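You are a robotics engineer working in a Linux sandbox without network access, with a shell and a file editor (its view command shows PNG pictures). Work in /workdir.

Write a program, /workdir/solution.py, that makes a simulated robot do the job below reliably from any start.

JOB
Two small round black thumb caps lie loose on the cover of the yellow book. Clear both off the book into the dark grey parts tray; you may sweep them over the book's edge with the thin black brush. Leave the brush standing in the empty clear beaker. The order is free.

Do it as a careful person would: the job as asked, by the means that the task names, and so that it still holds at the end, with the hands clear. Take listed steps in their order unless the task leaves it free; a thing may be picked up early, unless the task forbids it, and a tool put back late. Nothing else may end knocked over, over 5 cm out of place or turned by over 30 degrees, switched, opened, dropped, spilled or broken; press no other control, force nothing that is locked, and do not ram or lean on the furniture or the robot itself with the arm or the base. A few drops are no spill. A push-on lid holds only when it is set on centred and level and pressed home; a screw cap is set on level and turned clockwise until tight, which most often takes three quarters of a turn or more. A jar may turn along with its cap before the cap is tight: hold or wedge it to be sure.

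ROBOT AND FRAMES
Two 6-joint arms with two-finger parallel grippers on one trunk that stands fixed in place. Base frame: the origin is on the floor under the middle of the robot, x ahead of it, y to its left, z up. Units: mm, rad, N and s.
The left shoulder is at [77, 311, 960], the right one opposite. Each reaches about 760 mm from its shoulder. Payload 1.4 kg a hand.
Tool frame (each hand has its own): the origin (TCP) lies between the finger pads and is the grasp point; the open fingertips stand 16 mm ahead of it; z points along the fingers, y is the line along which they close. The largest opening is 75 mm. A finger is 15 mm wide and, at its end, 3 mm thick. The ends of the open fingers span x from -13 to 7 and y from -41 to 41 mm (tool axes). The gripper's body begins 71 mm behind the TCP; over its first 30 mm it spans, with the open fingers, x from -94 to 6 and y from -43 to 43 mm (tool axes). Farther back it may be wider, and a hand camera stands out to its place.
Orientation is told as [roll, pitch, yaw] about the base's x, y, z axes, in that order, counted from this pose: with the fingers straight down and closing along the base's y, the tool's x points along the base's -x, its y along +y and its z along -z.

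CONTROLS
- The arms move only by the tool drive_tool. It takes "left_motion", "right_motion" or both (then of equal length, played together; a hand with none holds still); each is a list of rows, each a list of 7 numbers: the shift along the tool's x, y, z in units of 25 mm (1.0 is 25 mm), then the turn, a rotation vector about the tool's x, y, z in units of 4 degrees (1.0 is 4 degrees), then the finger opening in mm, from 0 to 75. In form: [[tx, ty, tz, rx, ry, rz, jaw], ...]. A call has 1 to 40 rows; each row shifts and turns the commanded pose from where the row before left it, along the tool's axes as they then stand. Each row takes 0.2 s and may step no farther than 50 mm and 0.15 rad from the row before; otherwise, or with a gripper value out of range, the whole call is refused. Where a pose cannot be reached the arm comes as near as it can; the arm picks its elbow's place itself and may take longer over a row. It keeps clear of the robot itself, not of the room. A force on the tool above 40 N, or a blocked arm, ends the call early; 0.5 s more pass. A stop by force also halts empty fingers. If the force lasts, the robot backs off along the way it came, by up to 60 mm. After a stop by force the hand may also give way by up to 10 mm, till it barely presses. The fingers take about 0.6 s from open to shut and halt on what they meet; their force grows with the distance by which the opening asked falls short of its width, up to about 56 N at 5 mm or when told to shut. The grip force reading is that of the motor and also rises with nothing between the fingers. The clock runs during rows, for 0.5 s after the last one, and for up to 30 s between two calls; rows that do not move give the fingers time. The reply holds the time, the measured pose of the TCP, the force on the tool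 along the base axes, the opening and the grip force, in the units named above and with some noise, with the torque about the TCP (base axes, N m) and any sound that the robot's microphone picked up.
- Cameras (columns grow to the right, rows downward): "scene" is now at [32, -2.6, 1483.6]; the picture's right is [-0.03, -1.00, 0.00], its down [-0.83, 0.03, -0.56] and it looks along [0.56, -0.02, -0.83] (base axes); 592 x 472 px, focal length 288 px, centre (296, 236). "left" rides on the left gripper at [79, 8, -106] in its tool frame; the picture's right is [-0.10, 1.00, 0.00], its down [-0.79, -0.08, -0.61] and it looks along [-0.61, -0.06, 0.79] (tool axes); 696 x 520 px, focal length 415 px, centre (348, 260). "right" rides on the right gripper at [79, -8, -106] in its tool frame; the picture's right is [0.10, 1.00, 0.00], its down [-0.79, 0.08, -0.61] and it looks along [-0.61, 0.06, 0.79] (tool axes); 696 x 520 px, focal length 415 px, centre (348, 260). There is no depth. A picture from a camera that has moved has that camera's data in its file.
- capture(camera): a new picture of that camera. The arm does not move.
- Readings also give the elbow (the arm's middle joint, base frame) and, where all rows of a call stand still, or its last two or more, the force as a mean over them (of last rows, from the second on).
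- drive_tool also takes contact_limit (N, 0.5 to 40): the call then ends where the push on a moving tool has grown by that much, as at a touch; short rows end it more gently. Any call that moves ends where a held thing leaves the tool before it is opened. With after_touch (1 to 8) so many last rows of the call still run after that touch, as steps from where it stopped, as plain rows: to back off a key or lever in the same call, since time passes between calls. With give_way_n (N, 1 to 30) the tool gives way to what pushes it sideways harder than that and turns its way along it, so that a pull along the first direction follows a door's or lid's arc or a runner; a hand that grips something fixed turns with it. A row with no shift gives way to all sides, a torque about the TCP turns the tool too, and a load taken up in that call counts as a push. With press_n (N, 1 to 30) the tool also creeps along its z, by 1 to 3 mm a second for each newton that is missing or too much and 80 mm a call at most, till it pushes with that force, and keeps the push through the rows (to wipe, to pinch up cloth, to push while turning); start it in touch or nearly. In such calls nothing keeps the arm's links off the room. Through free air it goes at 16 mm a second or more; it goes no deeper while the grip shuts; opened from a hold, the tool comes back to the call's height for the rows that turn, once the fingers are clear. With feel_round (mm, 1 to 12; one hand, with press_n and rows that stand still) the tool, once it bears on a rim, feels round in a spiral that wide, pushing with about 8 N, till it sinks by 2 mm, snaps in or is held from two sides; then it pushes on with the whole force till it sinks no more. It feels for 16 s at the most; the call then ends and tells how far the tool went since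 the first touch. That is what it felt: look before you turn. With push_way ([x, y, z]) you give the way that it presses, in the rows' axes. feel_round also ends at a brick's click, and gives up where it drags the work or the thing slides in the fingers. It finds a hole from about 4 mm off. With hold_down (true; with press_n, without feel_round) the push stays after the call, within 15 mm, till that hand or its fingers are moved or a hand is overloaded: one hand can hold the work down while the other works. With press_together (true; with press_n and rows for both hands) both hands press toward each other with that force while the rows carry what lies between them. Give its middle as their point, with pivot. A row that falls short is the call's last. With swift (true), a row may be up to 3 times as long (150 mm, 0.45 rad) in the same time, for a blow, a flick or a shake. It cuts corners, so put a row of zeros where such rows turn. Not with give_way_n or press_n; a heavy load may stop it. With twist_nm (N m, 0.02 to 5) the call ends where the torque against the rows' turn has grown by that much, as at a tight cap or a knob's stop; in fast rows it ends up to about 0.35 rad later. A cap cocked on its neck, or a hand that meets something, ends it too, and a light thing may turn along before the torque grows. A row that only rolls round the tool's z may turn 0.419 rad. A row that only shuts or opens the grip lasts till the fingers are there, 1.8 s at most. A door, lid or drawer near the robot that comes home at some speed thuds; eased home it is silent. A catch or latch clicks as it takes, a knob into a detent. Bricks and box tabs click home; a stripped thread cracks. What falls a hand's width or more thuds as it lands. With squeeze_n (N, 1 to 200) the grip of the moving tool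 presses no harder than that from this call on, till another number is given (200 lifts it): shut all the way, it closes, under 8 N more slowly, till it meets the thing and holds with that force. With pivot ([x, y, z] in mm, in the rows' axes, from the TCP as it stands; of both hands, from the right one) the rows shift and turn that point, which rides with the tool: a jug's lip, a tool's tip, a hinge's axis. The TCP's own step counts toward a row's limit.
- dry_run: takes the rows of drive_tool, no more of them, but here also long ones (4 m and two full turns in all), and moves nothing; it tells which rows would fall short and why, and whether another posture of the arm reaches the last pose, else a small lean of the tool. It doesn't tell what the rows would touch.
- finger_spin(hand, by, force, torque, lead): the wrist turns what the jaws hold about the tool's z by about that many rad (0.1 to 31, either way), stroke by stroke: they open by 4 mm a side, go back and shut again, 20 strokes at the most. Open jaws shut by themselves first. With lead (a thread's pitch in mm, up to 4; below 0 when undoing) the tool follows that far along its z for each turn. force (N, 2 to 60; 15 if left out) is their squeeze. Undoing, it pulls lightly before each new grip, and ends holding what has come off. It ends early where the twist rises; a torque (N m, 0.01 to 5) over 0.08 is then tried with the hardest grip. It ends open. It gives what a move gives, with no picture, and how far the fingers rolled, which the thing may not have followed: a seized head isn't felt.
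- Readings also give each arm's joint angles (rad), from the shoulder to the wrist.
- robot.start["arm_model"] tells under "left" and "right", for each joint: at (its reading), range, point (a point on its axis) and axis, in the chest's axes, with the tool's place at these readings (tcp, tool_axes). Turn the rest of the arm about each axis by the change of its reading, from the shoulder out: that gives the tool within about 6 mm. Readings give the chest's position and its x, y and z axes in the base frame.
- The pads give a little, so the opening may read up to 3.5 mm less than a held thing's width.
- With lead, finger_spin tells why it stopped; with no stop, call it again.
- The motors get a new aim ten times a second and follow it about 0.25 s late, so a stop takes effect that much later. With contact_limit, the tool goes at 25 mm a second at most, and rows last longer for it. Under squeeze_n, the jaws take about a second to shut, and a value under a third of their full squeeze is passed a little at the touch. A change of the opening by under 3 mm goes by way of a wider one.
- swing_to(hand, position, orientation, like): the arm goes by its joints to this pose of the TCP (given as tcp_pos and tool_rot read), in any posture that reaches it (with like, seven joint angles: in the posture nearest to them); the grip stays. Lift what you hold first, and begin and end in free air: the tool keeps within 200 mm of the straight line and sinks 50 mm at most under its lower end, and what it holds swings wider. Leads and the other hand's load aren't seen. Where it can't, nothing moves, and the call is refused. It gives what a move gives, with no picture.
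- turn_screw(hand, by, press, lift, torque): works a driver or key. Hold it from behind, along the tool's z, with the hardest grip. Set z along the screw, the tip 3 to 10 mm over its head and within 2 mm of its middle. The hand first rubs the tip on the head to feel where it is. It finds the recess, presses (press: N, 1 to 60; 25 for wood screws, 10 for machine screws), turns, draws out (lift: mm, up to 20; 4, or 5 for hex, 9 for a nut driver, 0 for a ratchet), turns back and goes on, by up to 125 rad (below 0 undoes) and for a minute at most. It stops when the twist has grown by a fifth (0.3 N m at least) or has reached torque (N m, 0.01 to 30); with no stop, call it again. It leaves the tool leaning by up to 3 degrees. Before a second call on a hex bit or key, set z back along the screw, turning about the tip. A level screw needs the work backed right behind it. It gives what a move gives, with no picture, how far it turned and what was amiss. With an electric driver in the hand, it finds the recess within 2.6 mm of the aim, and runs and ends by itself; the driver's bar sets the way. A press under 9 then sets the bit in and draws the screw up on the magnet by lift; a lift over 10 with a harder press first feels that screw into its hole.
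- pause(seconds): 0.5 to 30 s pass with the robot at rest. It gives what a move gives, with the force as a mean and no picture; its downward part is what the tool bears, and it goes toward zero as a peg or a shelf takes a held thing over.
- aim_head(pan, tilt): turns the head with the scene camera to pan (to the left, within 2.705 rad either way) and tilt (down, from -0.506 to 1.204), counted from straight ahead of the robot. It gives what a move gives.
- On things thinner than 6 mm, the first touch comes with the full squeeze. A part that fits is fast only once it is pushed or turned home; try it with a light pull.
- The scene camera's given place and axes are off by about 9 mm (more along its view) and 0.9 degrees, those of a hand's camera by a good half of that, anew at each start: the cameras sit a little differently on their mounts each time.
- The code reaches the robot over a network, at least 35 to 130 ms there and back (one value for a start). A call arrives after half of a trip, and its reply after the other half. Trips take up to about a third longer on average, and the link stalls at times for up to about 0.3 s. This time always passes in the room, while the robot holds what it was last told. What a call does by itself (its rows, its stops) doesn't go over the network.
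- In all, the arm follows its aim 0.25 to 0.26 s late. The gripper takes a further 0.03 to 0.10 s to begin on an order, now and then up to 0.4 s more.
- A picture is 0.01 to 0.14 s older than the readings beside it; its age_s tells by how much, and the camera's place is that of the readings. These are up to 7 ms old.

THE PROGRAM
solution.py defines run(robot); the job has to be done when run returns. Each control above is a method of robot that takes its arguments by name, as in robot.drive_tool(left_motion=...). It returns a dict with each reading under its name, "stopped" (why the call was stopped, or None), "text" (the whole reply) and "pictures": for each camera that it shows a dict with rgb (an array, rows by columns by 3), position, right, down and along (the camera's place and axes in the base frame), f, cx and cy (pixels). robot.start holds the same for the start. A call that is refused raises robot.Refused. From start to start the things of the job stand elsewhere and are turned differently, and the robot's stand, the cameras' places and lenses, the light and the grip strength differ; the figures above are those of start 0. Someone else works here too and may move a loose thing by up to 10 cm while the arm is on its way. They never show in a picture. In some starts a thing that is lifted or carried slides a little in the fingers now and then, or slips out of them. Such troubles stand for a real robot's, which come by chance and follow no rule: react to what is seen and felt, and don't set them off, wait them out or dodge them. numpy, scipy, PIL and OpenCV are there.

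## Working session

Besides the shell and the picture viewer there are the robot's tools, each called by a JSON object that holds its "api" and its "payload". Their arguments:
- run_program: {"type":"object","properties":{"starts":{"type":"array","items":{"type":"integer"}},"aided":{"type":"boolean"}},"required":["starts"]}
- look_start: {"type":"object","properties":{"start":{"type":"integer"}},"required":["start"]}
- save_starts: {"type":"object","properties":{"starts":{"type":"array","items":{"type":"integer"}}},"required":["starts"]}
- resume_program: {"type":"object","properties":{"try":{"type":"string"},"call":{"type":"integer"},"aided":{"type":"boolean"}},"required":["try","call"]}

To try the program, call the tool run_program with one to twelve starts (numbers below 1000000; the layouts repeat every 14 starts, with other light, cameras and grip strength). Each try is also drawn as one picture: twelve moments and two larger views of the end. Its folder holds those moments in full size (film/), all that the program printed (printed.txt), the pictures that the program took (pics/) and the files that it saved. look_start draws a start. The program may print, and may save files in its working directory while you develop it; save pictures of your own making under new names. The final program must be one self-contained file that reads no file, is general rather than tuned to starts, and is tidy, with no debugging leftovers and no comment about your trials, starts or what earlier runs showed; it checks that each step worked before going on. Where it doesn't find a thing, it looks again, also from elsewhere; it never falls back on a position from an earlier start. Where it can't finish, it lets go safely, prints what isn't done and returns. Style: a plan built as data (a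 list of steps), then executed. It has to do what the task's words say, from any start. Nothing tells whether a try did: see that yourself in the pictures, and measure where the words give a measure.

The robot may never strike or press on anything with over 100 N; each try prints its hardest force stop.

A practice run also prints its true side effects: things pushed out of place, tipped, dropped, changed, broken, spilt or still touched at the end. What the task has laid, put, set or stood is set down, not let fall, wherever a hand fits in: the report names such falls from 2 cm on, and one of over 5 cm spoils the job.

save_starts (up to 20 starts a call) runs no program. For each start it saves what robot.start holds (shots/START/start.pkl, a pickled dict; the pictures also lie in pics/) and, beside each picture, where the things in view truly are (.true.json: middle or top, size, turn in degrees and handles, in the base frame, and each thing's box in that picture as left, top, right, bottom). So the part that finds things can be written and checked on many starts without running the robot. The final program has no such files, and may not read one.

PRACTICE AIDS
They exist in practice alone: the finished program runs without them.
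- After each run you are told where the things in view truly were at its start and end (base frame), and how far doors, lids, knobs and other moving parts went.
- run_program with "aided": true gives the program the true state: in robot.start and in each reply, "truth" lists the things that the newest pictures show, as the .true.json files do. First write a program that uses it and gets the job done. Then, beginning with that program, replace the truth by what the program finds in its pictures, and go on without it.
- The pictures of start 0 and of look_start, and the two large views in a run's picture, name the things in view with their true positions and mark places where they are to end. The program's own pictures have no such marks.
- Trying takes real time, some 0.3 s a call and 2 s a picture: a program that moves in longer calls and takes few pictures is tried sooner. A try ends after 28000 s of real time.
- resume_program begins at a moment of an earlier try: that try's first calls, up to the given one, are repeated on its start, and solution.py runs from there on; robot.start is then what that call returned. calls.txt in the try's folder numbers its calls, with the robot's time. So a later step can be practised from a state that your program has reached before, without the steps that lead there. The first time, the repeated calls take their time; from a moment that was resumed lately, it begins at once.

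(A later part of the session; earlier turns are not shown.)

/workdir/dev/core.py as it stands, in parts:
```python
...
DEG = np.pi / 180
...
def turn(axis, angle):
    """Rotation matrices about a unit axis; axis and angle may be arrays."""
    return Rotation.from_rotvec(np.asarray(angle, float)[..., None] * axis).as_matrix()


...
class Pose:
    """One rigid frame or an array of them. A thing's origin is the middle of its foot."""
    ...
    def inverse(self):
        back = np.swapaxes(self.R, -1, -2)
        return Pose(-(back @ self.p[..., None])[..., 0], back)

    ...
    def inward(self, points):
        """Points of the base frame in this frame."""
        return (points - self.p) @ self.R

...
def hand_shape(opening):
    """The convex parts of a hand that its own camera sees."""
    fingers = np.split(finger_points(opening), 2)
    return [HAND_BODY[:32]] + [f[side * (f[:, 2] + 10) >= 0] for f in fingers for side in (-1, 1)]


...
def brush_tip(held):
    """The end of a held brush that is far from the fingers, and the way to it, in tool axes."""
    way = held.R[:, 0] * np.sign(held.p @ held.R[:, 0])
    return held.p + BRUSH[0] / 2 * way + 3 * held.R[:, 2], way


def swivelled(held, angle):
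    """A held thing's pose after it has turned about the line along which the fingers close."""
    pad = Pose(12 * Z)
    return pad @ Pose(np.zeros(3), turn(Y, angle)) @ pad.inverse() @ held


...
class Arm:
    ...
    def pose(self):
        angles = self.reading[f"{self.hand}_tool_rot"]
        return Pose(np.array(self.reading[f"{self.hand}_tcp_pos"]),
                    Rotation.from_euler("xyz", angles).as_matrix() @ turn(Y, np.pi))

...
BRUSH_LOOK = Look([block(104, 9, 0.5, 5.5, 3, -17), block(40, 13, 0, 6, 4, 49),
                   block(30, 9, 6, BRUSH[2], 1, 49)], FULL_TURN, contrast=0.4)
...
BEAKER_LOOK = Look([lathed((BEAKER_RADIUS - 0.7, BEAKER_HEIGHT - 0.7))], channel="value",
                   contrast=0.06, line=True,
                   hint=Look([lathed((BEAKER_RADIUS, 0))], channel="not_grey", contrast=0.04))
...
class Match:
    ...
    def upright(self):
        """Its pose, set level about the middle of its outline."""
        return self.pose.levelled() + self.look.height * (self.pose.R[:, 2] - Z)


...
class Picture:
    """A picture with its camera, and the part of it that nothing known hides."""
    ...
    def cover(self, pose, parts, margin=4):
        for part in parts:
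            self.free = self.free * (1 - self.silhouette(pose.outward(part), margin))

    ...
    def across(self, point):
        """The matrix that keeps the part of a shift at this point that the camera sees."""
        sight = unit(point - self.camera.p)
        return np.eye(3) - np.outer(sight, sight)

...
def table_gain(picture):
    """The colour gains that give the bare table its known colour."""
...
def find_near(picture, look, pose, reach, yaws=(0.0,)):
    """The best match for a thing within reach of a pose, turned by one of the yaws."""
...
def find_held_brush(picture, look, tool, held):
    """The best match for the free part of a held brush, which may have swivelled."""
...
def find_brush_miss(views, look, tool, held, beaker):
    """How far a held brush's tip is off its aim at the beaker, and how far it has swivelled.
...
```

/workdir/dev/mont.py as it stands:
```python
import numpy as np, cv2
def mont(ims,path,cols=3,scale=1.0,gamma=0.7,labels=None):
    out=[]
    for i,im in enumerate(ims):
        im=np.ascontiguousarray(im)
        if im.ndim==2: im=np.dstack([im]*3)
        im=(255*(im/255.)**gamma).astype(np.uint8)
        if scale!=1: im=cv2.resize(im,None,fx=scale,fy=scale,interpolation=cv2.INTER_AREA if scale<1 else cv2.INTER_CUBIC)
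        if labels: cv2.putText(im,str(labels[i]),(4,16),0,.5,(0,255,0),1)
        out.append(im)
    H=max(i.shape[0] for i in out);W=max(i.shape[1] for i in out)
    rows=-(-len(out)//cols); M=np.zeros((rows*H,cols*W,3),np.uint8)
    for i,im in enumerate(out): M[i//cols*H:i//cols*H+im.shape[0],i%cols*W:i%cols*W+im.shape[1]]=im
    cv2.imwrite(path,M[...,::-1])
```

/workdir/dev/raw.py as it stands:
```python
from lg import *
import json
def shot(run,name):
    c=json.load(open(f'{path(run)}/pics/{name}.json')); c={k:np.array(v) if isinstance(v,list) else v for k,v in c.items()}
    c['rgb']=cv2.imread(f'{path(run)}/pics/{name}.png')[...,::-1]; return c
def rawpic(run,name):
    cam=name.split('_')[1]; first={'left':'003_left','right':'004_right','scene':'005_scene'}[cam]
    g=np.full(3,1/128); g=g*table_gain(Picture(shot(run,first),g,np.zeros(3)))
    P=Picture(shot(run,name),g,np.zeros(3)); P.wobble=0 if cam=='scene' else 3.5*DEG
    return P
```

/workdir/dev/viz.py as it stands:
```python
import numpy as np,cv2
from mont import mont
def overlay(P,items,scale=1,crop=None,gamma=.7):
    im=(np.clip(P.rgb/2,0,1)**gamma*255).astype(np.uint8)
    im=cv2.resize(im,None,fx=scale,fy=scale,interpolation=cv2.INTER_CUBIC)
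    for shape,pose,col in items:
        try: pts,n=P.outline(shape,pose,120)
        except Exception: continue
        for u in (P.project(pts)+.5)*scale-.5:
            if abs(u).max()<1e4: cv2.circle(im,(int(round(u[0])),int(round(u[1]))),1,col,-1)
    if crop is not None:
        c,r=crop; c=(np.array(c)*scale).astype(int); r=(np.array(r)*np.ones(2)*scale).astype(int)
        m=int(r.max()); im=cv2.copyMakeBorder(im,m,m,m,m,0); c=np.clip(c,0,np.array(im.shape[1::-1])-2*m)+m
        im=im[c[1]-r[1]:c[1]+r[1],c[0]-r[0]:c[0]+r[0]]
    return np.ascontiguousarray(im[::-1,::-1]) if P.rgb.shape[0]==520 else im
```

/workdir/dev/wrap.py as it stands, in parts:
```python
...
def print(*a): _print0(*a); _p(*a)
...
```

```bash
cd /workdir && cat src/50_see.py; ls runs | tail -20; cat runs/025_start407/calls.txt | sed -n 60,125p | cut -c1-200
```

```text
# ---------------------------------------------------------------- how the things look

def block(length, width, low, high, corner=1.0, middle=0.0):
    """Corner points of a box with rounded upright edges."""
    angle = (np.arange(16) + 0.5) * np.pi / 8
    outward = np.column_stack([np.cos(angle), np.sin(angle)])
    ring = np.sign(outward) * [length / 2 - corner, width / 2 - corner] + corner * outward
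    return np.vstack([np.column_stack([ring + [middle, 0], np.full(16, z)]) for z in (low, high)])


def lathed(*profile):
    """Points of a round body, from pairs of radius and height."""
    ring = turn(Z, np.arange(32) * np.pi / 16) @ X
    return np.vstack([radius * ring + height * Z for radius, height in profile])


@dataclass
class Look:
    """A thing's convex parts, and the channel of a picture in which it is darker than the rest."""
    parts: list
    yaws: tuple = (0.0,)        # the turns on its foot that look different
    channel: str = "not_black"
    contrast: float = 0.25      # what counts as a clear edge
    line: bool = False          # only its outline is dark
    hint: "Look" = None         # a fainter outline that adds to the evidence

    @property
    def height(self):
        """How far the middle of its outline lies over its foot."""
        return np.vstack(self.parts)[:, 2].mean()

    def tumbled(self, axes, yaws):
        """The same thing, resting on another side."""
        points = np.vstack(self.parts) @ axes.T
        foot = points.min(axis=0) + np.ptp(points, axis=0) * [0.5, 0.5, 0]
        return replace(self, parts=[part @ axes.T - foot for part in self.parts], yaws=yaws)


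FULL_TURN = tuple(np.arange(-90, 270, 6) * DEG)
HALF_TURN = FULL_TURN[:30]
CAP_LOOK = Look([lathed((CAP_RADIUS, 0), (12, 3.4), (9.6, 6.5), (7.4, 8.5), (3.5, 9.9)),
                 lathed((3.5, 9), (3.5, 15)),
                 lathed((5, 12.4), (8.9, 14.7), (8.5, 17), (7.6, CAP_HEIGHT))])
CAP_LOOKS = [CAP_LOOK, CAP_LOOK.tumbled(turn(Y, np.pi), (0.0,)),
             CAP_LOOK.tumbled(turn(Y, 104 * DEG), FULL_TURN[::5])]
BRUSH_LOOK = Look([block(104, 9, 0.5, 5.5, 3, -17), block(40, 13, 0, 6, 4, 49),
                   block(30, 9, 6, BRUSH[2], 1, 49)], FULL_TURN, contrast=0.4)
ROLLED_BRUSH_LOOKS = [BRUSH_LOOK.tumbled(turn(X, roll * DEG), FULL_TURN) for roll in (90, -90, 180)]
STICK_LOOK = Look([lathed((3.7, 0), (3.7, 100))], channel="slim")   # the brush from its low end up
# A side wall that faces the bare table takes on its colour; the rim and the near wall stay grey.
TRAY_LOOK = Look([block(*TRAY[:2], TRAY[2] - 1, TRAY[2], 8),
                  block(16, TRAY[1], 0, TRAY[2], 7.9, 8 - TRAY[0] / 2)], HALF_TURN, "not_grey", 0.4)
BOOK_LOOK = Look([block(*BOOK[:2], BOOK[2] - 1, BOOK[2])], HALF_TURN, "not_yellow", 0.5)
NOTEBOOK_LOOK = Look([block(*NOTEBOOK[:2], NOTEBOOK[2] - 1, NOTEBOOK[2])], HALF_TURN,
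                     "not_green", 0.5)
BEAKER_LOOK = Look([lathed((BEAKER_RADIUS - 0.7, BEAKER_HEIGHT - 0.7))], channel="value",
                   contrast=0.06, line=True,
                   hint=Look([lathed((BEAKER_RADIUS, 0))], channel="not_grey", contrast=0.04))
FINGERTIP = np.array([(4.4, 3.4, 17.3), (4.4, 0.6, 17.3), (-6.3, 0.6, 17.3), (-15.8, 0.6, 8),
                      (-20, 0.6, 1.7), (5.6, 7.5, -11.5)])

# ---------------------------------------------------------------- pictures

TABLE_COLOUR = np.array([1.0, 0.81, 0.75])
STEP_EDGE = np.array([-1, -1, -1, -1, 0, 1, 1, 1, 1]) / 4
LINE_EDGE = np.array([1, 1, 1, 0, 0, -1, -1.3, -1.4, -1.3, -1, 0, 0, 1, 1, 1]) / 6
RESTING = np.array([30, 30, 10, 2 * DEG, 2 * DEG, 20 * DEG])    # doubt about a place and turn


def blur(image, sigma):
    return cv2.GaussianBlur(image, (0, 0), sigma)


def slopes(image):
    return np.gradient(np.log(blur(image, 1.3) + 0.1))[::-1]


def sample(image, pixels):
    places = np.asarray(pixels, np.float32).reshape(len(pixels), -1, 2)
    return cv2.remap(image, places, None, cv2.INTER_LINEAR).reshape(pixels.shape[:-1])


def ramp(value, low, high):
    return np.clip((value - low) / (high - low), 0, 1)


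@dataclass
class Match:
    """A look laid on a picture, and how well it agrees with it."""
    look: Look
    pose: Pose
    score: float

    @property
    def upright(self):
        """Its pose, set level about the middle of its outline."""
        return self.pose.levelled() + self.look.height * (self.pose.R[:, 2] - Z)


def ranked(matches):
    return sorted(matches, key=lambda match: -match.score)


def best_of(matches):
    return ranked(matches)[0]


class Picture:
    """A picture with its camera, and the part of it that nothing known hides."""

    def __init__(self, shot, gain, mount_error):
        self.rgb = blur((shot["rgb"] * gain).astype(np.float32), 0.5)
        red, green, blue = cv2.split(self.rgb)
        value = (red + green) / 2
        warmth = blur(np.maximum(red, green) - blue, 1)
        self.channels = {"value": value,
                         "not_black": value + 2 * np.maximum(green - blue - 0.03, 0),
                         "not_grey": 3 * np.maximum(warmth, 0) + np.maximum(value - 0.7, 0) + 0.1,
                         "not_yellow": ramp(np.minimum(red, green) - blue, 0.45, 0.2),
                         "not_green": ramp((green - red) / (value + 0.1), 0.35, 0.05)}
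        self.slopes = {name: slopes(channel) for name, channel in self.channels.items()}
        self.free = np.ones_like(value)
        self.wobble = 0.0       # how far the camera may be tilted from its given axes
        self.free[[0, -1]] = self.free[:, [0, -1]] = 0
        axes = np.column_stack([shot["right"], shot["down"], shot["along"]])
        self.camera = Pose(shot["position"] + axes @ mount_error, axes)
        self.focal, self.centre = shot["f"], np.array([shot["cx"], shot["cy"]]) - 0.5

    def project(self, points):
        local = self.camera.inward(points)
        return local[..., :2] / np.maximum(local[..., 2:], 1) * self.focal + self.centre

    def shows(self, points):
        return sample(self.free, self.project(np.atleast_2d(points))) > 0.5

    def silhouette(self, points, margin=0):
        """A mask of the pixels that a convex body takes up."""
        hull = cv2.convexHull(self.project(points).round().astype(np.int32))
        mask = cv2.fillConvexPoly(np.zeros_like(self.free), hull, 1)
        return cv2.polylines(mask, [hull], True, 1, 2 * margin)

    def cover(self, pose, parts, margin=4):
        for part in parts:
            self.free = self.free * (1 - self.silhouette(pose.outward(part), margin))

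    def masked(self, mask):
        """The same picture with only the masked part left to see."""
        other = copy(self)
        other.free = self.free * mask
        return other

    def single_out_slim(self, point):
        """Make a channel in which only things as slim as the brush are dark, around a point."""
        width = int(22 / self.pixel_size(point)) | 1
        disc = cv2.getStructuringElement(cv2.MORPH_ELLIPSE, (width, width))
        value = self.channels["not_black"] + 0.15
        self.channels["slim"] = value / cv2.morphologyEx(value, cv2.MORPH_CLOSE, disc)
        self.slopes["slim"] = slopes(self.channels["slim"])

    def at_height(self, point, height):
        """Where the line of sight through a point meets a level plane."""
        sight = point - self.camera.p
        return point + sight * (height - point[2]) / sight[2]

    def across(self, point):
        """The matrix that keeps the part of a shift at this point that the camera sees."""
        sight = unit(point - self.camera.p)
        return np.eye(3) - np.outer(sight, sight)

    def outline(self, look, pose, count):
        """Points on a thing's silhouette, denser at its corners, and their outward normals."""
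        parts = [pose.outward(part) for part in look.parts]
        hulls = [ConvexHull(self.project(part), qhull_options="QJ") for part in parts]
        starts = np.vstack([part[hull.vertices] for part, hull in zip(parts, hulls)])
        ends = np.vstack([part[np.roll(hull.vertices, -1)] for part, hull in zip(parts, hulls)])
        sides = self.project(ends) - self.project(starts)
        way = np.r_[0, np.cumsum(np.linalg.norm(sides, axis=1) ** 0.7)]
        share, side = np.modf(np.interp((np.arange(count) + 0.5) / count * way[-1], way,
                                        np.arange(len(way))))
        side = side.astype(int)
        points = starts[side] + share[:, None] * (ends - starts)[side]
        normals = unit(sides[side, ::-1] * [1, -1])
        beyond = np.column_stack([self.project(points) + normals, np.ones(count)])
        exposed = np.all([(beyond @ hull.equations.T).max(axis=1) > 0 for hull in hulls], axis=0)
        return points[exposed], normals[exposed]

    def pixel_size(self, point):
        return np.linalg.norm(point - self.camera.p) / self.focal

    def scores(self, look, pose, shifts):
        """How clearly a thing's outline shows, up to 1, at each shift from a pose."""
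        points, normals = self.outline(look, pose, 36 + 12 * len(look.parts))
        lens = np.float32(self.camera.R @ np.array([[self.focal, 0, 0], [0, self.focal, 0],
                                                    [*self.centre, 1]]))
        column, row, depth = (np.add.outer(a, b, dtype=np.float32) for a, b in
                              zip((shifts @ lens).T, ((points - self.camera.p) @ lens).T))
        pixels = cv2.merge([column / np.maximum(depth, 1), row / np.maximum(depth, 1)])
        image, normals = self.channels[look.channel], np.float32(normals)
        outer = np.float32(1.3 + 1 / self.pixel_size(pose.p))
        inner = outer - np.float32(0.7 * (look.channel == "slim"))
        dark, light = (sample(image, pixels + step * normals) for step in (-inner, outer))
        weight = sample(self.free, pixels)
        if look.line:
            dark, light = sample(image, pixels), np.minimum(dark, light) + np.abs(dark - light) / 8
        else:
            right, down = (sample(slope, pixels) for slope in self.slopes[look.channel])
            weight *= cv2.pow((right * normals[:, 0] + down * normals[:, 1])
                              / (cv2.magnitude(right, down) + 1e-6), 6)
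        clearness = np.clip((light - dark) / (light + dark + 0.1) / look.contrast, -1, 1)
        own = np.mean(clearness * weight, axis=1)
        return 0.73 * own + 0.27 * self.scores(look.hint, pose, shifts) if look.hint else own

    def search(self, look, pose, reach, plane=None):
        """The best match as a pose is shifted by up to reach, in a plane or across the view."""
        sight = self.camera.inward(pose.p)
        if sight[2] < max(50, *np.abs(sight[:2]) - reach):
            return Match(look, pose, 0)
        step = (1 + self.pixel_size(pose.p)) * (0.5 if look.line else 1)
        steps = np.linspace(-reach, reach, 2 * min(int(reach / step) + 1, 90) + 1)
        shifts = np.column_stack(grid(steps, steps)) @ (plane or self.camera.R.T[:2])
        scores = self.scores(look, pose, shifts)
        return Match(look, pose + shifts[scores.argmax()], scores.max())

    def fit(self, look, pose, doubt):
        """Pull a thing's outline onto the edges in the picture."""
        change, fitted = np.zeros(6), pose
        for leeway in np.linspace(3, 1.2, 10):
            span = round(max(2, leeway / self.pixel_size(pose.p)))
            points, normals = self.outline(look, fitted, 200)
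            pixels = self.project(points)
            offsets = np.arange(-span - 4, span + 4.1, 0.5)
            probes = pixels[:, None] + offsets[:, None] * normals[:, None]
            profile = sample(self.channels[look.channel], probes) + 0.1
            response = correlate1d(profile, LINE_EDGE if look.line else STEP_EDGE)
            peaks = (response == maximum_filter1d(response, 5)) & (np.abs(offsets) <= span)
            clearness = response / correlate1d(profile, np.abs(STEP_EDGE)) / look.contrast
            darkness = profile.min(axis=1, keepdims=True) / -maximum_filter1d(-profile, 9)
            merit = peaks * ramp(clearness, 0.3, 1.5) * darkness / (1 + (offsets / span) ** 2 / 2)
            miss = offsets[np.argmax(merit, axis=1)]
            trust = merit.max(axis=1) * sample(self.free, probes).min(axis=1)
            slant = -np.sum(normals * (pixels - self.centre), axis=1)
            pull = (np.column_stack([self.focal * normals, slant]) @ self.camera.R.T
                    / self.camera.inward(points)[:, 2:])
            slope = np.hstack([pull, np.cross(points - fitted.p, pull)])
            weighted = slope.T * (trust / (1 + (2 * miss / span) ** 2) ** 2)
            change += np.linalg.solve(weighted @ slope + np.diag(doubt ** -2),
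                                      weighted @ miss - change / doubt ** 2)
            fitted = Pose(pose.p + change[:3], turn(change[3:], 1) @ pose.R)
        return Match(look, fitted, self.scores(look, fitted, np.zeros((1, 3))).item())

    def variants(self, match):
        """Poses a little nearer and farther than a match, and tilted as the camera may be."""
        rise = match.look.height * match.pose.R[:, 2]
        middle = match.pose.p + rise
        angles = {-self.wobble, 0.0, self.wobble}
        for depth, nod, roll in product((-0.06, -0.03, 0, 0.03), angles, angles):
            tilt = turn(self.camera.R @ [nod, 0, roll], 1)
            yield Pose(middle + depth * (middle - self.camera.p) - tilt @ rise, tilt @ match.pose.R)

    def find(self, look, poses, reach, plane=None, doubt=RESTING):
        """Search around each pose, vary and fit the most promising matches, and give the best."""
        matches = ranked(self.search(look, pose, reach, plane) for pose in poses)
        if matches[0].score <= 0:
            return matches[0]
        matches = ranked(self.search(look, pose, 5)
                         for match in matches[:4] for pose in self.variants(match))
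        return best_of(self.fit(look, match.pose, doubt) if match.score > 0 else match
                       for match in matches[:6])


023_start307
023_start308
023_start309
023_start310
023_start311
024_start112
024_start305
025_start305
025_start403
025_start404
025_start405
025_start406
025_start407
025_start408
025_start409
025_start410
025_start411
026_start407
027_start407
028_start407
60 125.4 s aim_head
61 125.5 s capture
62 132.3 s capture
63 137.1 s drive_tool
64 137.2 s capture
65 143.0 s drive_tool
66 143.1 s capture
67 144.9 s drive_tool
68 146.7 s drive_tool
69 148.5 s drive_tool
70 149.9 s drive_tool
71 151.1 s drive_tool
72 154.1 s drive_tool
73 163.2 s drive_tool
74 167.8 s drive_tool
75 172.8 s drive_tool
76 174.0 s drive_tool
77 175.0 s drive_tool
78 175.1 s capture
79 175.2 s capture
80 181.0 s drive_tool
81 189.9 s drive_tool
82 194.5 s drive_tool
83 198.5 s drive_tool
84 202.3 s drive_tool
85 206.7 s drive_tool
86 212.0 s drive_tool
87 213.9 s drive_tool
88 217.7 s drive_tool
89 220.9 s drive_tool
90 225.1 s drive_tool
91 229.7 s drive_tool
92 234.8 s drive_tool
93 236.4 s drive_tool
94 239.8 s drive_tool
95 242.8 s drive_tool
96 246.8 s drive_tool
97 251.2 s drive_tool
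98 256.4 s drive_tool
99 257.4 s drive_tool
100 258.9 s drive_tool
101 260.2 s drive_tool
102 261.6 s drive_tool
103 262.8 s drive_tool
104 264.4 s drive_tool
105 266.2 s drive_tool
106 270.4 s drive_tool
107 271.6 s drive_tool
108 273.0 s aim_head
109 273.1 s capture
110 280.6 s capture
111 286.0 s drive_tool
112 286.1 s capture
113 291.6 s drive_tool
114 291.6 s capture
115 293.4 s drive_tool
116 295.8 s drive_tool
117 298.2 s drive_tool
118 299.4 s drive_tool
119 301.8 s drive_tool
120 303.2 s drive_tool
121 304.4 s drive_tool
122 307.4 s drive_tool
123 316.5 s drive_tool
124 321.5 s drive_tool
125 326.7 s drive_tool
```

```bash
cd /workdir && ls runs/025_start407/pics | grep -v json | tr '\n' ' '; echo; cat runs/028_start407/printed.txt | head -30; cat runs/027_start407/printed.txt | head -30; python3 -c "
import cv2,numpy as np
a=cv2.imread('runs/025_start407/pics/098_scene.png');b=cv2.imread('runs/025_start407/pics/099_left.png')
a=cv2.resize(a,None,fx=520/472,fy=520/472)
cv2.imwrite('/tmp/v407.png',np.hstack([a[:520],b]))"
```

```text
000_left.png 000_right.png 000_scene.png 005_left.png 006_right.png 007_scene.png 009_scene.png 012_right.png 016_left.png 020_scene.png 023_left.png 026_left.png 029_left.png 032_left.png 037_left.png 048_left.png 050_left.png 053_left.png 057_left.png 062_left.png 073_left.png 077_scene.png 078_scene.png 080_right.png 083_right.png 098_scene.png 099_left.png 136_scene.png 137_scene.png 139_right.png 141_right.png 157_scene.png 158_left.png 160_scene.png 161_left.png 170_scene.png 171_scene.png 173_right.png 175_right.png 
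None [516.1, -89.5, 802.8] [-0.001, -0.955, 0.436] [-1.6, -1.5, 8.6] 9.9
[{'name': 'antistatic brush', 'centre': [570.0, -71.0, 778.0], 'size': [138.0, 14.0, 17.0], 'yaw': -158.0, 'tilt': 17, 'foot_top_z': [750.0, 807.0]}]
[{'name': 'antistatic brush', 'centre': [570.0, -71.0, 778.0], 'size': [138.0, 14.0, 17.0], 'yaw': -158.0, 'tilt': 17, 'foot_top_z': [750.0, 807.0]}]
None [484.8, -100.5, 792.0] [0.019, -0.798, 0.428] [-0.3, 0.3, -2.1] 12.8
[{'name': 'antistatic brush', 'centre': [532.0, -79.0, 783.0], 'size': [138.0, 14.0, 17.0], 'yaw': -156.0, 'tilt': 1, 'foot_top_z': [773.0, 793.0]}]
[{'name': 'antistatic brush', 'centre': [532.0, -79.0, 783.0], 'size': [138.0, 14.0, 17.0], 'yaw': -156.0, 'tilt': 1, 'foot_top_z': [773.0, 793.0]}]
```

View /tmp/v407.png

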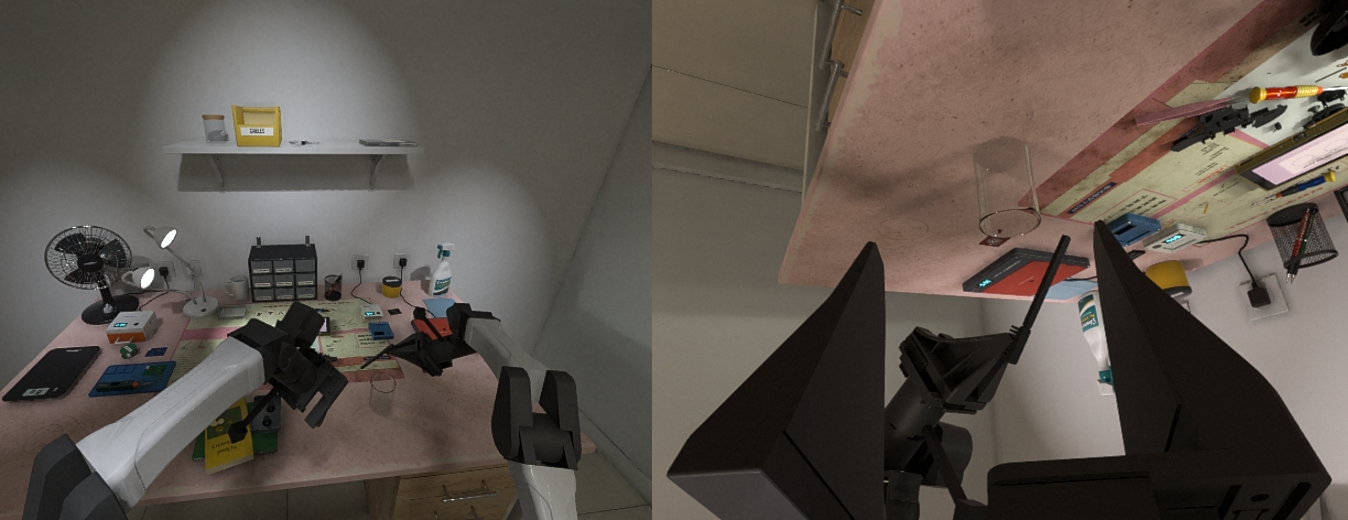

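```bash
cd /workdir && cat > solution.py <<'E'
import pickle
def run(robot):
    a = robot.capture(camera="scene"); b = robot.capture(camera="left")
    print(a["right_tcp_pos"], a["right_tool_rot"], a["right_width"])
    print([t for t in b["truth"] if "brush" in t["name"] or "beaker" in t["name"]])
    pickle.dump((dict(a), dict(b)), open("probe.pkl", "wb"))
E
```

```text
(no output)
```

{"api": "resume_program", "payload": {"try": "025_start407", "call": 77, "aided": true}}

```text
start 407: the program crashed; ended at 175 s after 2 calls; force stops 0; side effects: board brush is still touched; picture: runs/029_start407/film.png
truly, at the start (base frame, mm): thumb cap middle [636.0, 226.0, 794.0], turned 77.0 degrees; grey parts tray top [630.0, 76.0, 764.0], turned 0.0 degrees; thumb cap middle [585.0, 133.0, 794.0], turned 49.0 degrees; antistatic brush middle [532.0, -89.0, 758.0], turned -157.0 degrees; lab beaker middle [638.0, -256.0, 797.0], turned -98.0 degrees; parts tray middle [630.0, 76.0, 771.0], turned 0.0 degrees; paperback middle [584.0, 174.0, 774.0], turned 170.0 degrees; notebook middle [600.0, 150.0, 756.0], turned 0.0 degrees
truly, at the end (base frame, mm): thumb cap middle [648.0, 66.0, 773.0], turned 63.0 degrees; grey parts tray top [630.0, 76.0, 764.0], turned 0.0 degrees; thumb cap middle [606.0, 74.0, 773.0], turned 46.0 degrees; antistatic brush middle [638.0, -232.0, 936.0], turned -120.0 degrees; beaker top [638.0, -258.0, 754.0], turned -98.0 degrees; lab beaker middle [638.0, -256.0, 797.0], turned -98.0 degrees; parts tray middle [630.0, 76.0, 771.0], turned 0.0 degrees; pair of tweezers middle [782.0, -99.0, 755.0], turned -134.0 degrees; tweezer leg middle [778.0, -112.0, 755.0], turned to -0.0 degrees (shut 0.0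, open 4.0); paperback middle [584.0, 174.0, 774.0], turned 171.0 degrees; red circuit board middle [765.0, -470.0, 753.0], turned -90.0 degrees; notebook middle [600.0, 150.0, 756.0], turned 0.0 degrees; inner frame middle [843.0, -93.0, 757.0], turned -123.0 degrees; swivel cap middle [829.0, -51.0, 758.0], turned to -0.0 degrees (shut 0.0, open 360.0); test key middle [937.0, -374.0, 768.0], slid to -0.0 (shut 0.0, open 2.0); red screwdriver middle [881.0, -22.0, 757.0], turned -151.0 degrees
truly, parts that move: tweezer leg turns from 0 (shut) to 4 (open) degrees: -0 at the start, -0 to -0 on the way, -0 at the end; thumb stick turns from 0 (shut) to 20 (open) degrees: -0 at the start, -0 to -0 on the way, -0 at the end; swivel cap turns from 0 (shut) to 360 (open) degrees: -0 at the start, -0 to -0 on the way, -0 at the end; ribbon cable turns from 0 (shut) to 50 (open) degrees: 0.1 at the start, 0.1 to 0.1 on the way, 0.1 at the end; ribbon loop turns from 0 (shut) to 50 (open) degrees: -0 at the start, -0 to -0 on the way, -0 at the end; test key slides from 0 (shut) to 2 (open) mm: -0 at the start, -0 to -0 on the way, -0 at the end
Traceback (most recent call last):
  File "solution.py", line 4, in run
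    print(a["right_tcp_pos"], a["right_tool_rot"], a["right_width"])
          ~^^^^^^^^^^^^^^^^^
KeyError: 'right_tcp_pos'
```

```bash
cd /workdir && cat > solution.py <<'E'
import pickle
def run(robot):
    s = robot.start
    a = robot.capture(camera="scene"); b = robot.capture(camera="left")
    print(s["right_tcp_pos"], s["right_tool_rot"], s["right_width"])
    print([t for t in b["truth"] if "brush" in t["name"] or "beaker" in t["name"]])
    pickle.dump((dict(s), dict(a), dict(b)), open("probe.pkl", "wb"))
E
```

```text
(no output)
```

{"api": "resume_program", "payload": {"try": "025_start407", "call": 77, "aided": true}}

```text
start 407: the program ran to its end; ended at 175 s after 2 calls; force stops 0; side effects: board brush is still touched; picture: runs/030_start407/film.png
truly, at the start (base frame, mm): thumb cap middle [636.0, 226.0, 794.0], turned 77.0 degrees; grey parts tray top [630.0, 76.0, 764.0], turned 0.0 degrees; thumb cap middle [585.0, 133.0, 794.0], turned 49.0 degrees; antistatic brush middle [532.0, -89.0, 758.0], turned -157.0 degrees; lab beaker middle [638.0, -256.0, 797.0], turned -98.0 degrees; parts tray middle [630.0, 76.0, 771.0], turned 0.0 degrees; paperback middle [584.0, 174.0, 774.0], turned 170.0 degrees; notebook middle [600.0, 150.0, 756.0], turned 0.0 degrees
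truly, at the end (base frame, mm): thumb cap middle [648.0, 66.0, 773.0], turned 63.0 degrees; grey parts tray top [630.0, 76.0, 764.0], turned 0.0 degrees; thumb cap middle [606.0, 74.0, 773.0], turned 46.0 degrees; antistatic brush middle [638.0, -232.0, 936.0], turned -120.0 degrees; beaker top [638.0, -258.0, 754.0], turned -98.0 degrees; lab beaker middle [638.0, -256.0, 797.0], turned -98.0 degrees; parts tray middle [630.0, 76.0, 771.0], turned 0.0 degrees; pair of tweezers middle [782.0, -99.0, 755.0], turned -134.0 degrees; tweezer leg middle [778.0, -112.0, 755.0], turned to -0.0 degrees (shut 0.0, open 4.0); paperback middle [584.0, 174.0, 774.0], turned 171.0 degrees; red circuit board middle [765.0, -470.0, 753.0], turned -90.0 degrees; notebook middle [600.0, 150.0, 756.0], turned 0.0 degrees; inner frame middle [843.0, -93.0, 757.0], turned -123.0 degrees; swivel cap middle [829.0, -51.0, 758.0], turned to -0.0 degrees (shut 0.0, open 360.0); test key middle [937.0, -374.0, 768.0], slid to -0.0 (shut 0.0, open 2.0); red screwdriver middle [881.0, -22.0, 757.0], turned -151.0 degrees
truly, parts that move: tweezer leg turns from 0 (shut) to 4 (open) degrees: -0 at the start, -0 to -0 on the way, -0 at the end; swivel cap turns from 0 (shut) to 360 (open) degrees: -0 at the start, -0 to -0 on the way, -0 at the end; test key slides from 0 (shut) to 2 (open) mm: -0 at the start, -0 to -0 on the way, -0 at the end
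[616.5, -274.4, 989.1] [0.227, 0.923, -1.752] 9.9
[{'name': 'antistatic brush', 'centre': [638.0, -232.0, 936.0], 'size': [138.0, 14.0, 17.0], 'yaw': -120.0, 'tilt': 125, 'foot_top_z': [874.0, 997.0]}, {'name': 'beaker', 'top': [638.0, -258.0, 754.0], 'size': [47.0, 47.0], 'yaw': -98.0}, {'name': 'lab beaker', 'centre': [638.0, -256.0, 797.0], 'size': [75.0, 71.0, 95.0], 'yaw': -98.0, 'tilt': 0, 'foot_top_z': [750.0, 845.0]}]
```

```bash
cd /workdir && cat src/*.py > solution.py; cat runs/030_start407/printed.txt; ls runs/030_start407; cat dev/lg.py | head -40
```

```text
[616.5, -274.4, 989.1] [0.227, 0.923, -1.752] 9.9
[{'name': 'antistatic brush', 'centre': [638.0, -232.0, 936.0], 'size': [138.0, 14.0, 17.0], 'yaw': -120.0, 'tilt': 125, 'foot_top_z': [874.0, 997.0]}, {'name': 'beaker', 'top': [638.0, -258.0, 754.0], 'size': [47.0, 47.0], 'yaw': -98.0}, {'name': 'lab beaker', 'centre': [638.0, -256.0, 797.0], 'size': [75.0, 71.0, 95.0], 'yaw': -98.0, 'tilt': 0, 'foot_top_z': [750.0, 845.0]}]
calls.txt
film
film.png
pics
printed.txt
probe.pkl
solution.py
import pickle,numpy as np,cv2,sys,glob,os
import core as S
from core import *
from viz import overlay
from mont import mont
np.set_printoptions(precision=1,suppress=True,linewidth=200)
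BRUSH_LOOKS=[BRUSH_LOOK]+ROLLED_BRUSH_LOOKS; TRAY_LOOKS=[TRAY_LOOK]*2
def path(name):
    if name.isdigit(): return sorted(glob.glob(f'/workdir/runs/*_start{name}'))[-1]
    return '/workdir/runs/'+name
def log(name): return pickle.load(open(path(name)+'/log.pkl','rb'))
def ev(name): return pickle.load(open(path(name)+'/ev.pkl','rb'))
def picture(l):
    P=Picture(l['pic'],l['gain'],l['mount']); c=l['cam']
    if c!='scene' and l['calibrated']:
        p,R,w=l['arms'][c]; P.tool=Pose(p,R); P.wobble=3.5*DEG; P.cover(P.tool,hand_shape(w))
    return P
def layout(l):
    d=l['layout']; f=Layout.__dataclass_fields__
    return Layout(**{k:(Pose(*v) if isinstance(v,tuple) else [Pose(*c) for c in v] if isinstance(v,list) else v) for k,v in d.items() if k in f})
def truth(l,name): return [t for t in (l['truth'] or []) if t['name']==name]
def show(name,idx,out='/workdir/v.png',cols=3,scale=.6,least=.3,crop=None,zoom=1):
    L=log(name); ims=[]
    for i in idx:
        l=L[i]; P=picture(l); items=[]
        for n,p,R,s,cp in l['finds']:
            if n and s>least: items.append((eval(n),Pose(p-cp+P.camera.p,R),(0,255,0) if s>.5 else (255,0,0)))
        cr=None
        if crop:
            cs=[P.project((it[1].p+it[0].height*it[1].R[:,2])[None])[0] for it in items] or [P.centre]
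            cr=(np.mean(cs,axis=0),crop)
        ims.append(overlay(P,items,zoom,cr))
    mont(ims,out,cols,scale,1,[f"{i} {L[i]['tag']} {L[i]['cam']}" for i in idx])
if __name__=='__main__':
    kw=dict(a.split('=') for a in sys.argv[2:] if '=' in a); kw={k:eval(v) for k,v in kw.items()}
    show(sys.argv[1],[int(a) for a in sys.argv[2:] if '=' not in a],**kw)
```

```bash
cd /workdir && ./mk && cat > dev/t407.py <<'E'
from raw import *
s,a,b=pickle.load(open('/workdir/runs/030_start407/probe.pkl','rb'))
def tp(p,r): return Pose(np.array(p,float),Rotation.from_euler('xyz',r).as_matrix()@turn(Y,np.pi))
t72=tp([484.8,-100.5,792.0],[0.019,-0.798,0.428])
b72=Pose(np.array([532,-79,775.]),turn(Z,-156*DEG))
held=t72.inverse()@b72; print('held',held.p,brush_tip(held))
held.p[1]=0
tool=tp(s['right_tcp_pos'],s['right_tool_rot'])
w=tool@held; print('expected centre',w.p+8*w.R[:,2],'way',tool.R@brush_tip(held)[1])
print('true centre in tool',tool.inward(np.array([638,-232,936.])), 'was', held.p+8*held.R[:,2])
for ang in range(-60,61,10):
    h=swivelled(held,ang*DEG); print(ang,h.p+8*h.R[:,2],tool.R@brush_tip(h)[1])
def pic(x,cam,first):
    g=np.full(3,1/128); g=g*table_gain(Picture(shot('025_start407',first),g,np.zeros(3)))
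    P=Picture(x['pictures'][cam],g,np.zeros(3))
    if cam!='scene':
        P.wobble=3.5*DEG; P.cover(tp(s['left_tcp_pos'],s['left_tool_rot']),hand_shape(75))
    return P
ims=[]
for x,cam,first in ((a,'scene','007_scene'),(b,'left','005_left')):
    P=pic(x,cam,first); m=find_held_brush(P,BRUSH_LOOK,tool,held); print(cam,m.score,m.pose.p,m.pose.R[:,0])
    ims.append(overlay(P,[(m.look,m.pose,(0,255,0)),(BRUSH_LOOK,w,(255,0,0))],1,None))
mont(ims,'/workdir/v.png',2,1,1,['a','b'])
B=Pose(np.array([638,-257,750.]))
print(find_brush_miss([(pic(a,'scene','007_scene'),B),(pic(b,'left','005_left'),None)],BRUSH_LOOK,tool,held,B))
E
./py dev/t407.py
```

```text
held [-24.  -1.  49.] (array([-74.4,  -2.5,  96.3]), array([-0.7, -0. ,  0.7]))
expected centre [ 629.  -260.7  939.9] way [ 0.2  0.1 -1. ]
true centre in tool [-14.8  -2.2  69.7] was [-29.8   0.1  43.4]
-60 [-42.1   0.1   1.9] [-0.2 -0.7 -0.6]
-50 [-43.2   0.1   9.4] [-0.2 -0.6 -0.8]
-40 [-43.    0.1  16.9] [-0.1 -0.5 -0.9]
-30 [-41.5   0.1  24.3] [-0.  -0.4 -0.9]
-20 [-38.7   0.1  31.3] [ 0.  -0.2 -1. ]
-10 [-34.8   0.1  37.8] [ 0.1 -0.1 -1. ]
0 [-29.8   0.1  43.4] [ 0.2  0.1 -1. ]
10 [-23.9   0.1  48.1] [ 0.2  0.3 -0.9]
20 [-17.2   0.1  51.7] [ 0.3  0.4 -0.9]
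30 [-10.1   0.1  54.1] [ 0.3  0.6 -0.8]
40 [-2.6  0.1 55.2] [ 0.3  0.7 -0.6]
50 [ 4.9  0.1 55. ] [ 0.3  0.8 -0.5]
60 [12.3  0.1 53.5] [ 0.4  0.9 -0.4]
scene 0.7909067273139954 [ 664.1 -205.2  935.5] [-0.3 -0.5  0.8]
left 0.833777666091919 [ 655.7 -226.9  925.4] [-0.3 -0.4  0.9]
(array([26.5, 47.8,  0.9]), 0.4111040824520249)
```

```bash
cd /workdir && cat runs/025_start407/printed.txt; cat >> dev/t407.py <<'E'
print('--- original pictures')
def opic(name,cam,first):
    return pic({'pictures':{cam:shot('025_start407',name)}},cam,first)
for dB in ([0,0,0],[-15,-10,0],[-15,-10,10],[15,10,0],[-25,-20,10],[0,-25,0],[0,25,0],[-25,0,0],[25,0,0]):
    Bk=B+np.array(dB,float); out=[]
    for name,cam,first in (('098_scene','scene','007_scene'),('099_left','left','005_left')):
        P=opic(name,cam,first); m=find_held_brush(P,BRUSH_LOOK,tool,held)
        tip,way=brush_tip(held); seen=m.pose@held.inverse()@Pose(tip); drift=seen.p-(tool@Pose(tip)).p
        exp=Bk+P.across(seen.p)@drift; rim=find_near(P,BEAKER_LOOK,exp,50)
        out.append((cam,round(m.score,2),drift,round(rim.score,2),rim.upright.p,round(np.linalg.norm(P.across(rim.pose.p)@(rim.upright.p-exp.p)))))
    print(dB,out)
E
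./py dev/t407.py | sed -n '/original/,$p'
```

```text
Setback on the way to 'brush standing in the beaker': the brush is not seen over the beaker
While drawing back: stopped in row 21 (right hand): the arm was blocked; the commanded pose is now the measured one
While drawing back: stopped in row 20 (right hand): the arm was blocked; the commanded pose is now the measured one
While drawing back: stopped in row 20 (right hand): the arm was blocked; the commanded pose is now the measured one
Done: cameras calibrated
Done: head camera in line with the hands
Done: both thumb caps in the tray
Done: brush standing in the beaker
Done: hands clear
--- original pictures
[0, 0, 0] [('scene', 0.75, array([43.2, 72.6,  7.3]), 0.72, array([ 651. , -231.9,  761.6]), 55), ('left', 0.84, array([-1.1, 79.8, 14.8]), 0.51, array([ 642.5, -256.4,  740.3]), 53)]
[-15, -10, 0] [('scene', 0.75, array([43.2, 72.6,  7.3]), 0.76, array([ 661.3, -235.7,  749.4]), 40), ('left', 0.84, array([-1.1, 79.8, 14.8]), 0.49, array([ 642.3, -256.2,  740.4]), 35)]
[-15, -10, 10] [('scene', 0.75, array([43.2, 72.6,  7.3]), 0.75, array([ 659.6, -235.1,  751.3]), 40), ('left', 0.84, array([-1.1, 79.8, 14.8]), 0.51, array([ 641.5, -255.2,  741. ]), 34)]
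[15, 10, 0] [('scene', 0.75, array([43.2, 72.6,  7.3]), 0.14, array([ 760.9, -144.9,  756.7]), 59), ('left', 0.84, array([-1.1, 79.8, 14.8]), 0.15, array([ 669.2, -161.2,  801. ]), 33)]
[-25, -20, 10] [('scene', 0.75, array([43.2, 72.6,  7.3]), 0.75, array([ 662.9, -236.4,  747.5]), 27), ('left', 0.84, array([-1.1, 79.8, 14.8]), 0.52, array([ 642.4, -256.2,  740.4]), 20)]
[0, -25, 0] [('scene', 0.75, array([43.2, 72.6,  7.3]), 0.74, array([ 663.2, -236.6,  747.1]), 33), ('left', 0.84, array([-1.1, 79.8, 14.8]), 0.52, array([ 642.4, -256.4,  740.3]), 37)]
[0, 25, 0] [('scene', 0.75, array([43.2, 72.6,  7.3]), 0.11, array([ 667.3, -171.7,  791.6]), 22), ('left', 0.84, array([-1.1, 79.8, 14.8]), 0.16, array([ 691., -183.,  787.]), 46)]
[-25, 0, 0] [('scene', 0.75, array([43.2, 72.6,  7.3]), 0.74, array([ 657.2, -234.2,  754.1]), 47), ('left', 0.84, array([-1.1, 79.8, 14.8]), 0.51, array([ 643.1, -257.2,  739.8]), 37)]
[25, 0, 0] [('scene', 0.75, array([43.2, 72.6,  7.3]), 0.18, array([ 674.1, -187.6,  857.6]), 49), ('left', 0.84, array([-1.1, 79.8, 14.8]), 0.16, array([ 714.6, -206.4,  772.6]), 34)]
```

```bash
cd /workdir && cat dev/wrap.py; cat dev/tr.py; ls -d runs/*/ev.pkl | sed 's/_start.*//' | sort | uniq -c
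```

```text
# ======== development wrapper
import sys as _sys, pickle as _pickle, time as _time, traceback as _tb
np.set_printoptions(precision=1, suppress=True, linewidth=170)
_OUT = []
def _p(*a): _OUT.append(' '.join(map(str, a)))
_print0 = print
def print(*a): _print0(*a); _p(*a)
_LOG = []; _JOB = []; _T = [0.0]; _EV = []
def _lookname(look):
    for k, v in globals().items():
        if v is look and k.endswith('LOOK'): return k
        if isinstance(v, list) and k.endswith('LOOKS'):
            for i, w in enumerate(v):
                if w is look: return f'{k}[{i}]'
    return None
def _plain(L): return {k: ((v.p.copy(), v.R.copy()) if isinstance(v, Pose) else [(c.p.copy(), c.R.copy()) for c in v] if isinstance(v, list) else v) for k, v in vars(L).items()}
class _Robot:
    def __init__(s, r): s.r = r; s.start = r.start; s.Refused = r.Refused; s.last = None; s.n = 0
    def __getattr__(s, name):
        f = getattr(s.r, name)
        def g(**k):
            out = f(**k); s.last = out; s.n += 1; _T[0] = out.get('time_s', _T[0])
            if name == 'drive_tool':
                h = 'left' if 'left_motion' in k else 'right'
                _EV.append(dict(n=s.n, t=_T[0], hand=h, rows=len(k[h + '_motion']), pos=out[h + '_tcp_pos'], force=out[h + '_force'], width=out[h + '_width'], text=out['text'],
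                                where=[f.name for f in _tb.extract_stack() if f.name not in ('g', 'w')][-6:]))
                for ln in out['text'].split('\n'):
                    if 'sound' in ln.lower() or 'heard' in ln.lower(): _p('      SOUND', s.n, ln)
            return out
        return g
_pic0 = Camera.picture
def _pic(self):
    P = _pic0(self); c = self.robot.last; job = _JOB[0]
    names = [f.name for f in _tb.extract_stack()]
    tag = [n for n in names if n in vars(Job) and n not in ('look_at_tray', 'look_at_beaker')][-1]
    P.entry = dict(tag=tag, cam=self.name, pic=c['pictures'][self.name], truth=c.get('truth'), gain=self.gain.copy(), mount=self.mount_error.copy(), calibrated=self.calibrated,
                   arms={h: (a.pose.p, a.pose.R, a.width) for h, a in job.arms.items()}, finds=[], layout=_plain(job.layout), call=self.robot.n, t=_T[0],
                   grip=job.grip and (job.grip.hand, (job.grip.tool.p, job.grip.tool.R), ((job.grip.tool @ job.held).p, (job.grip.tool @ job.held).R)))
    _LOG.append(P.entry); _p(f'   pic {len(_LOG) - 1} {tag} {self.name} call {self.robot.n}')
    return P
Camera.picture = _pic
_find0 = Picture.find
def _find(self, look, *a, **k):
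    t = _time.process_time(); m = _find0(self, look, *a, **k); n = _lookname(look)
    if hasattr(self, 'entry'): self.entry['finds'].append((n, m.pose.p, m.pose.R, float(m.score), self.camera.p.copy()))
    _p(f'      {n} {m.score:.2f} {m.pose.p} {bearing(m.pose.R[:, 0]) / DEG:.0f} ({_time.process_time() - t:.1f}s)')
    return m
Picture.find = _find
_fit0 = find_caps_in_tray
def find_caps_in_tray(P, tray):
    r = _fit0(P, tray)
    for c in r: _p(f'      IN 1.00 {c.p} 0 (0s)')
    return r
def _trace(name):
    f = getattr(Job, name)
    def w(self, *a, **k):
        _p(f'[{_T[0]:.0f}s #{self.robot.n}] {name}')
        r = f(self, *a, **k)
        if name == 'grasp': _p('   width', self.arms[self.grip.hand].width, self.grip.hand, 'tool', self.grip.tool.p, 'tilt %.0f' % (np.arccos(-self.grip.tool.R[2, 2]) / DEG), 'cost %.1f' % self.grip.cost)
        if r is not None: _p('   ->', (r[0], round(r[1] / DEG)) if name == 'sight_brush' else getattr(r, 'p', r))
        return r
    setattr(Job, name, w)
    for s in PLAN:
        s.actions = [w if x is f else x for x in s.actions]
        if s.holds is f: s.holds = w
for _n in vars(Job).copy():
    if _n not in ('__init__', 'park', 'parked', 'park_both', 'aim_hand', 'require', 'choose', 'look_at_tray', 'look_at_beaker', 'line_up_brush', 'cameras_calibrated', 'hands_clear') and callable(getattr(Job, _n)) and not _n.startswith('__'): _trace(_n)
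_init0 = Job.__init__
def _init(self, robot): _init0(self, robot); _JOB[:] = [self]
Job.__init__ = _init
_run0 = run
def run(robot):
    try: _run0(_Robot(robot))
    finally:
        open('trace.txt', 'w').write('\n'.join(_OUT) + '\n')
        _pickle.dump(_LOG, open('log.pkl', 'wb')); _pickle.dump(_EV, open('ev.pkl', 'wb'))
import re,sys
from lg import *
SH={'CAP_LOOK':'c','CAP_LOOKS[1]':'c1','CAP_LOOKS[2]':'c2','TRAY_LOOK':'T','TRAY_LOOKS[1]':'T1','BOOK_LOOK':'Bk','NOTEBOOK_LOOK':'N','BEAKER_LOOK':'G','BRUSH_LOOK':'b','STICK_LOOK':'st','None':'f'}
def tr(name,lo=0,hi=999):
    L=log(name); out=[]; cur=-1
    for ln in open(path(name)+'/trace.txt'):
        ln=ln.rstrip()
        m=re.match(r'   pic (\d+) (\w+) (\w+) call (\d+)',ln)
        if m:
            cur=int(m[1]); l=L[cur]; tt=''
            if 'cap' in l['tag']: tt=' '.join('%d,%d,%d'%(*t['centre'][:2],t['foot_top_z'][0])+('^%d'%t['tilt'] if t['tilt']>3 else '') for t in truth(l,'thumb cap'))
            if 'brush' in l['tag']: tt=' '.join('%d,%d,%d'%tuple(t['centre'])+'^%d'%t['tilt'] for t in truth(l,'antistatic brush'))
            out.append([cur,f"{m[1]} #{m[4]} {m[2][:10]} {m[3][0]} <{tt}>"]); continue
        m=re.match(r'      (\S+) (\S+) \[(.*)\] (\S+)',ln)
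        if m:
            n=SH.get(m[1],m[1].replace('ROLLED_','r').replace('BRUSH_LOOKS[','b').replace(']','')); s=float(m[2])
            if n[0]=='c' and s<.5 and out[-1][1][-1]!='>': continue
            t=f" {n}{s:.2f}".replace('0.','.')+('(%s)'%','.join('%.0f'%float(v) for v in m[3].split()) if n not in('N','Bk') else '')
            if t not in out[-1][1]: out[-1][1]+=t
            continue
        if ln.startswith('[') and not re.search('recover|put_back|release',ln): continue
        if '-> False' in ln: continue
        out.append([cur,'   '+ln.strip()])
    for c,s in out:
        if lo<=c<=hi: print(s[:210])
if __name__=='__main__': tr(sys.argv[1],*map(int,sys.argv[2:]))
      1 runs/011
      4 runs/012
      4 runs/013
      8 runs/014
      3 runs/015
      8 runs/016
      4 runs/017
      1 runs/019
      4 runs/021
     12 runs/022
      2 runs/024
      1 runs/026
```

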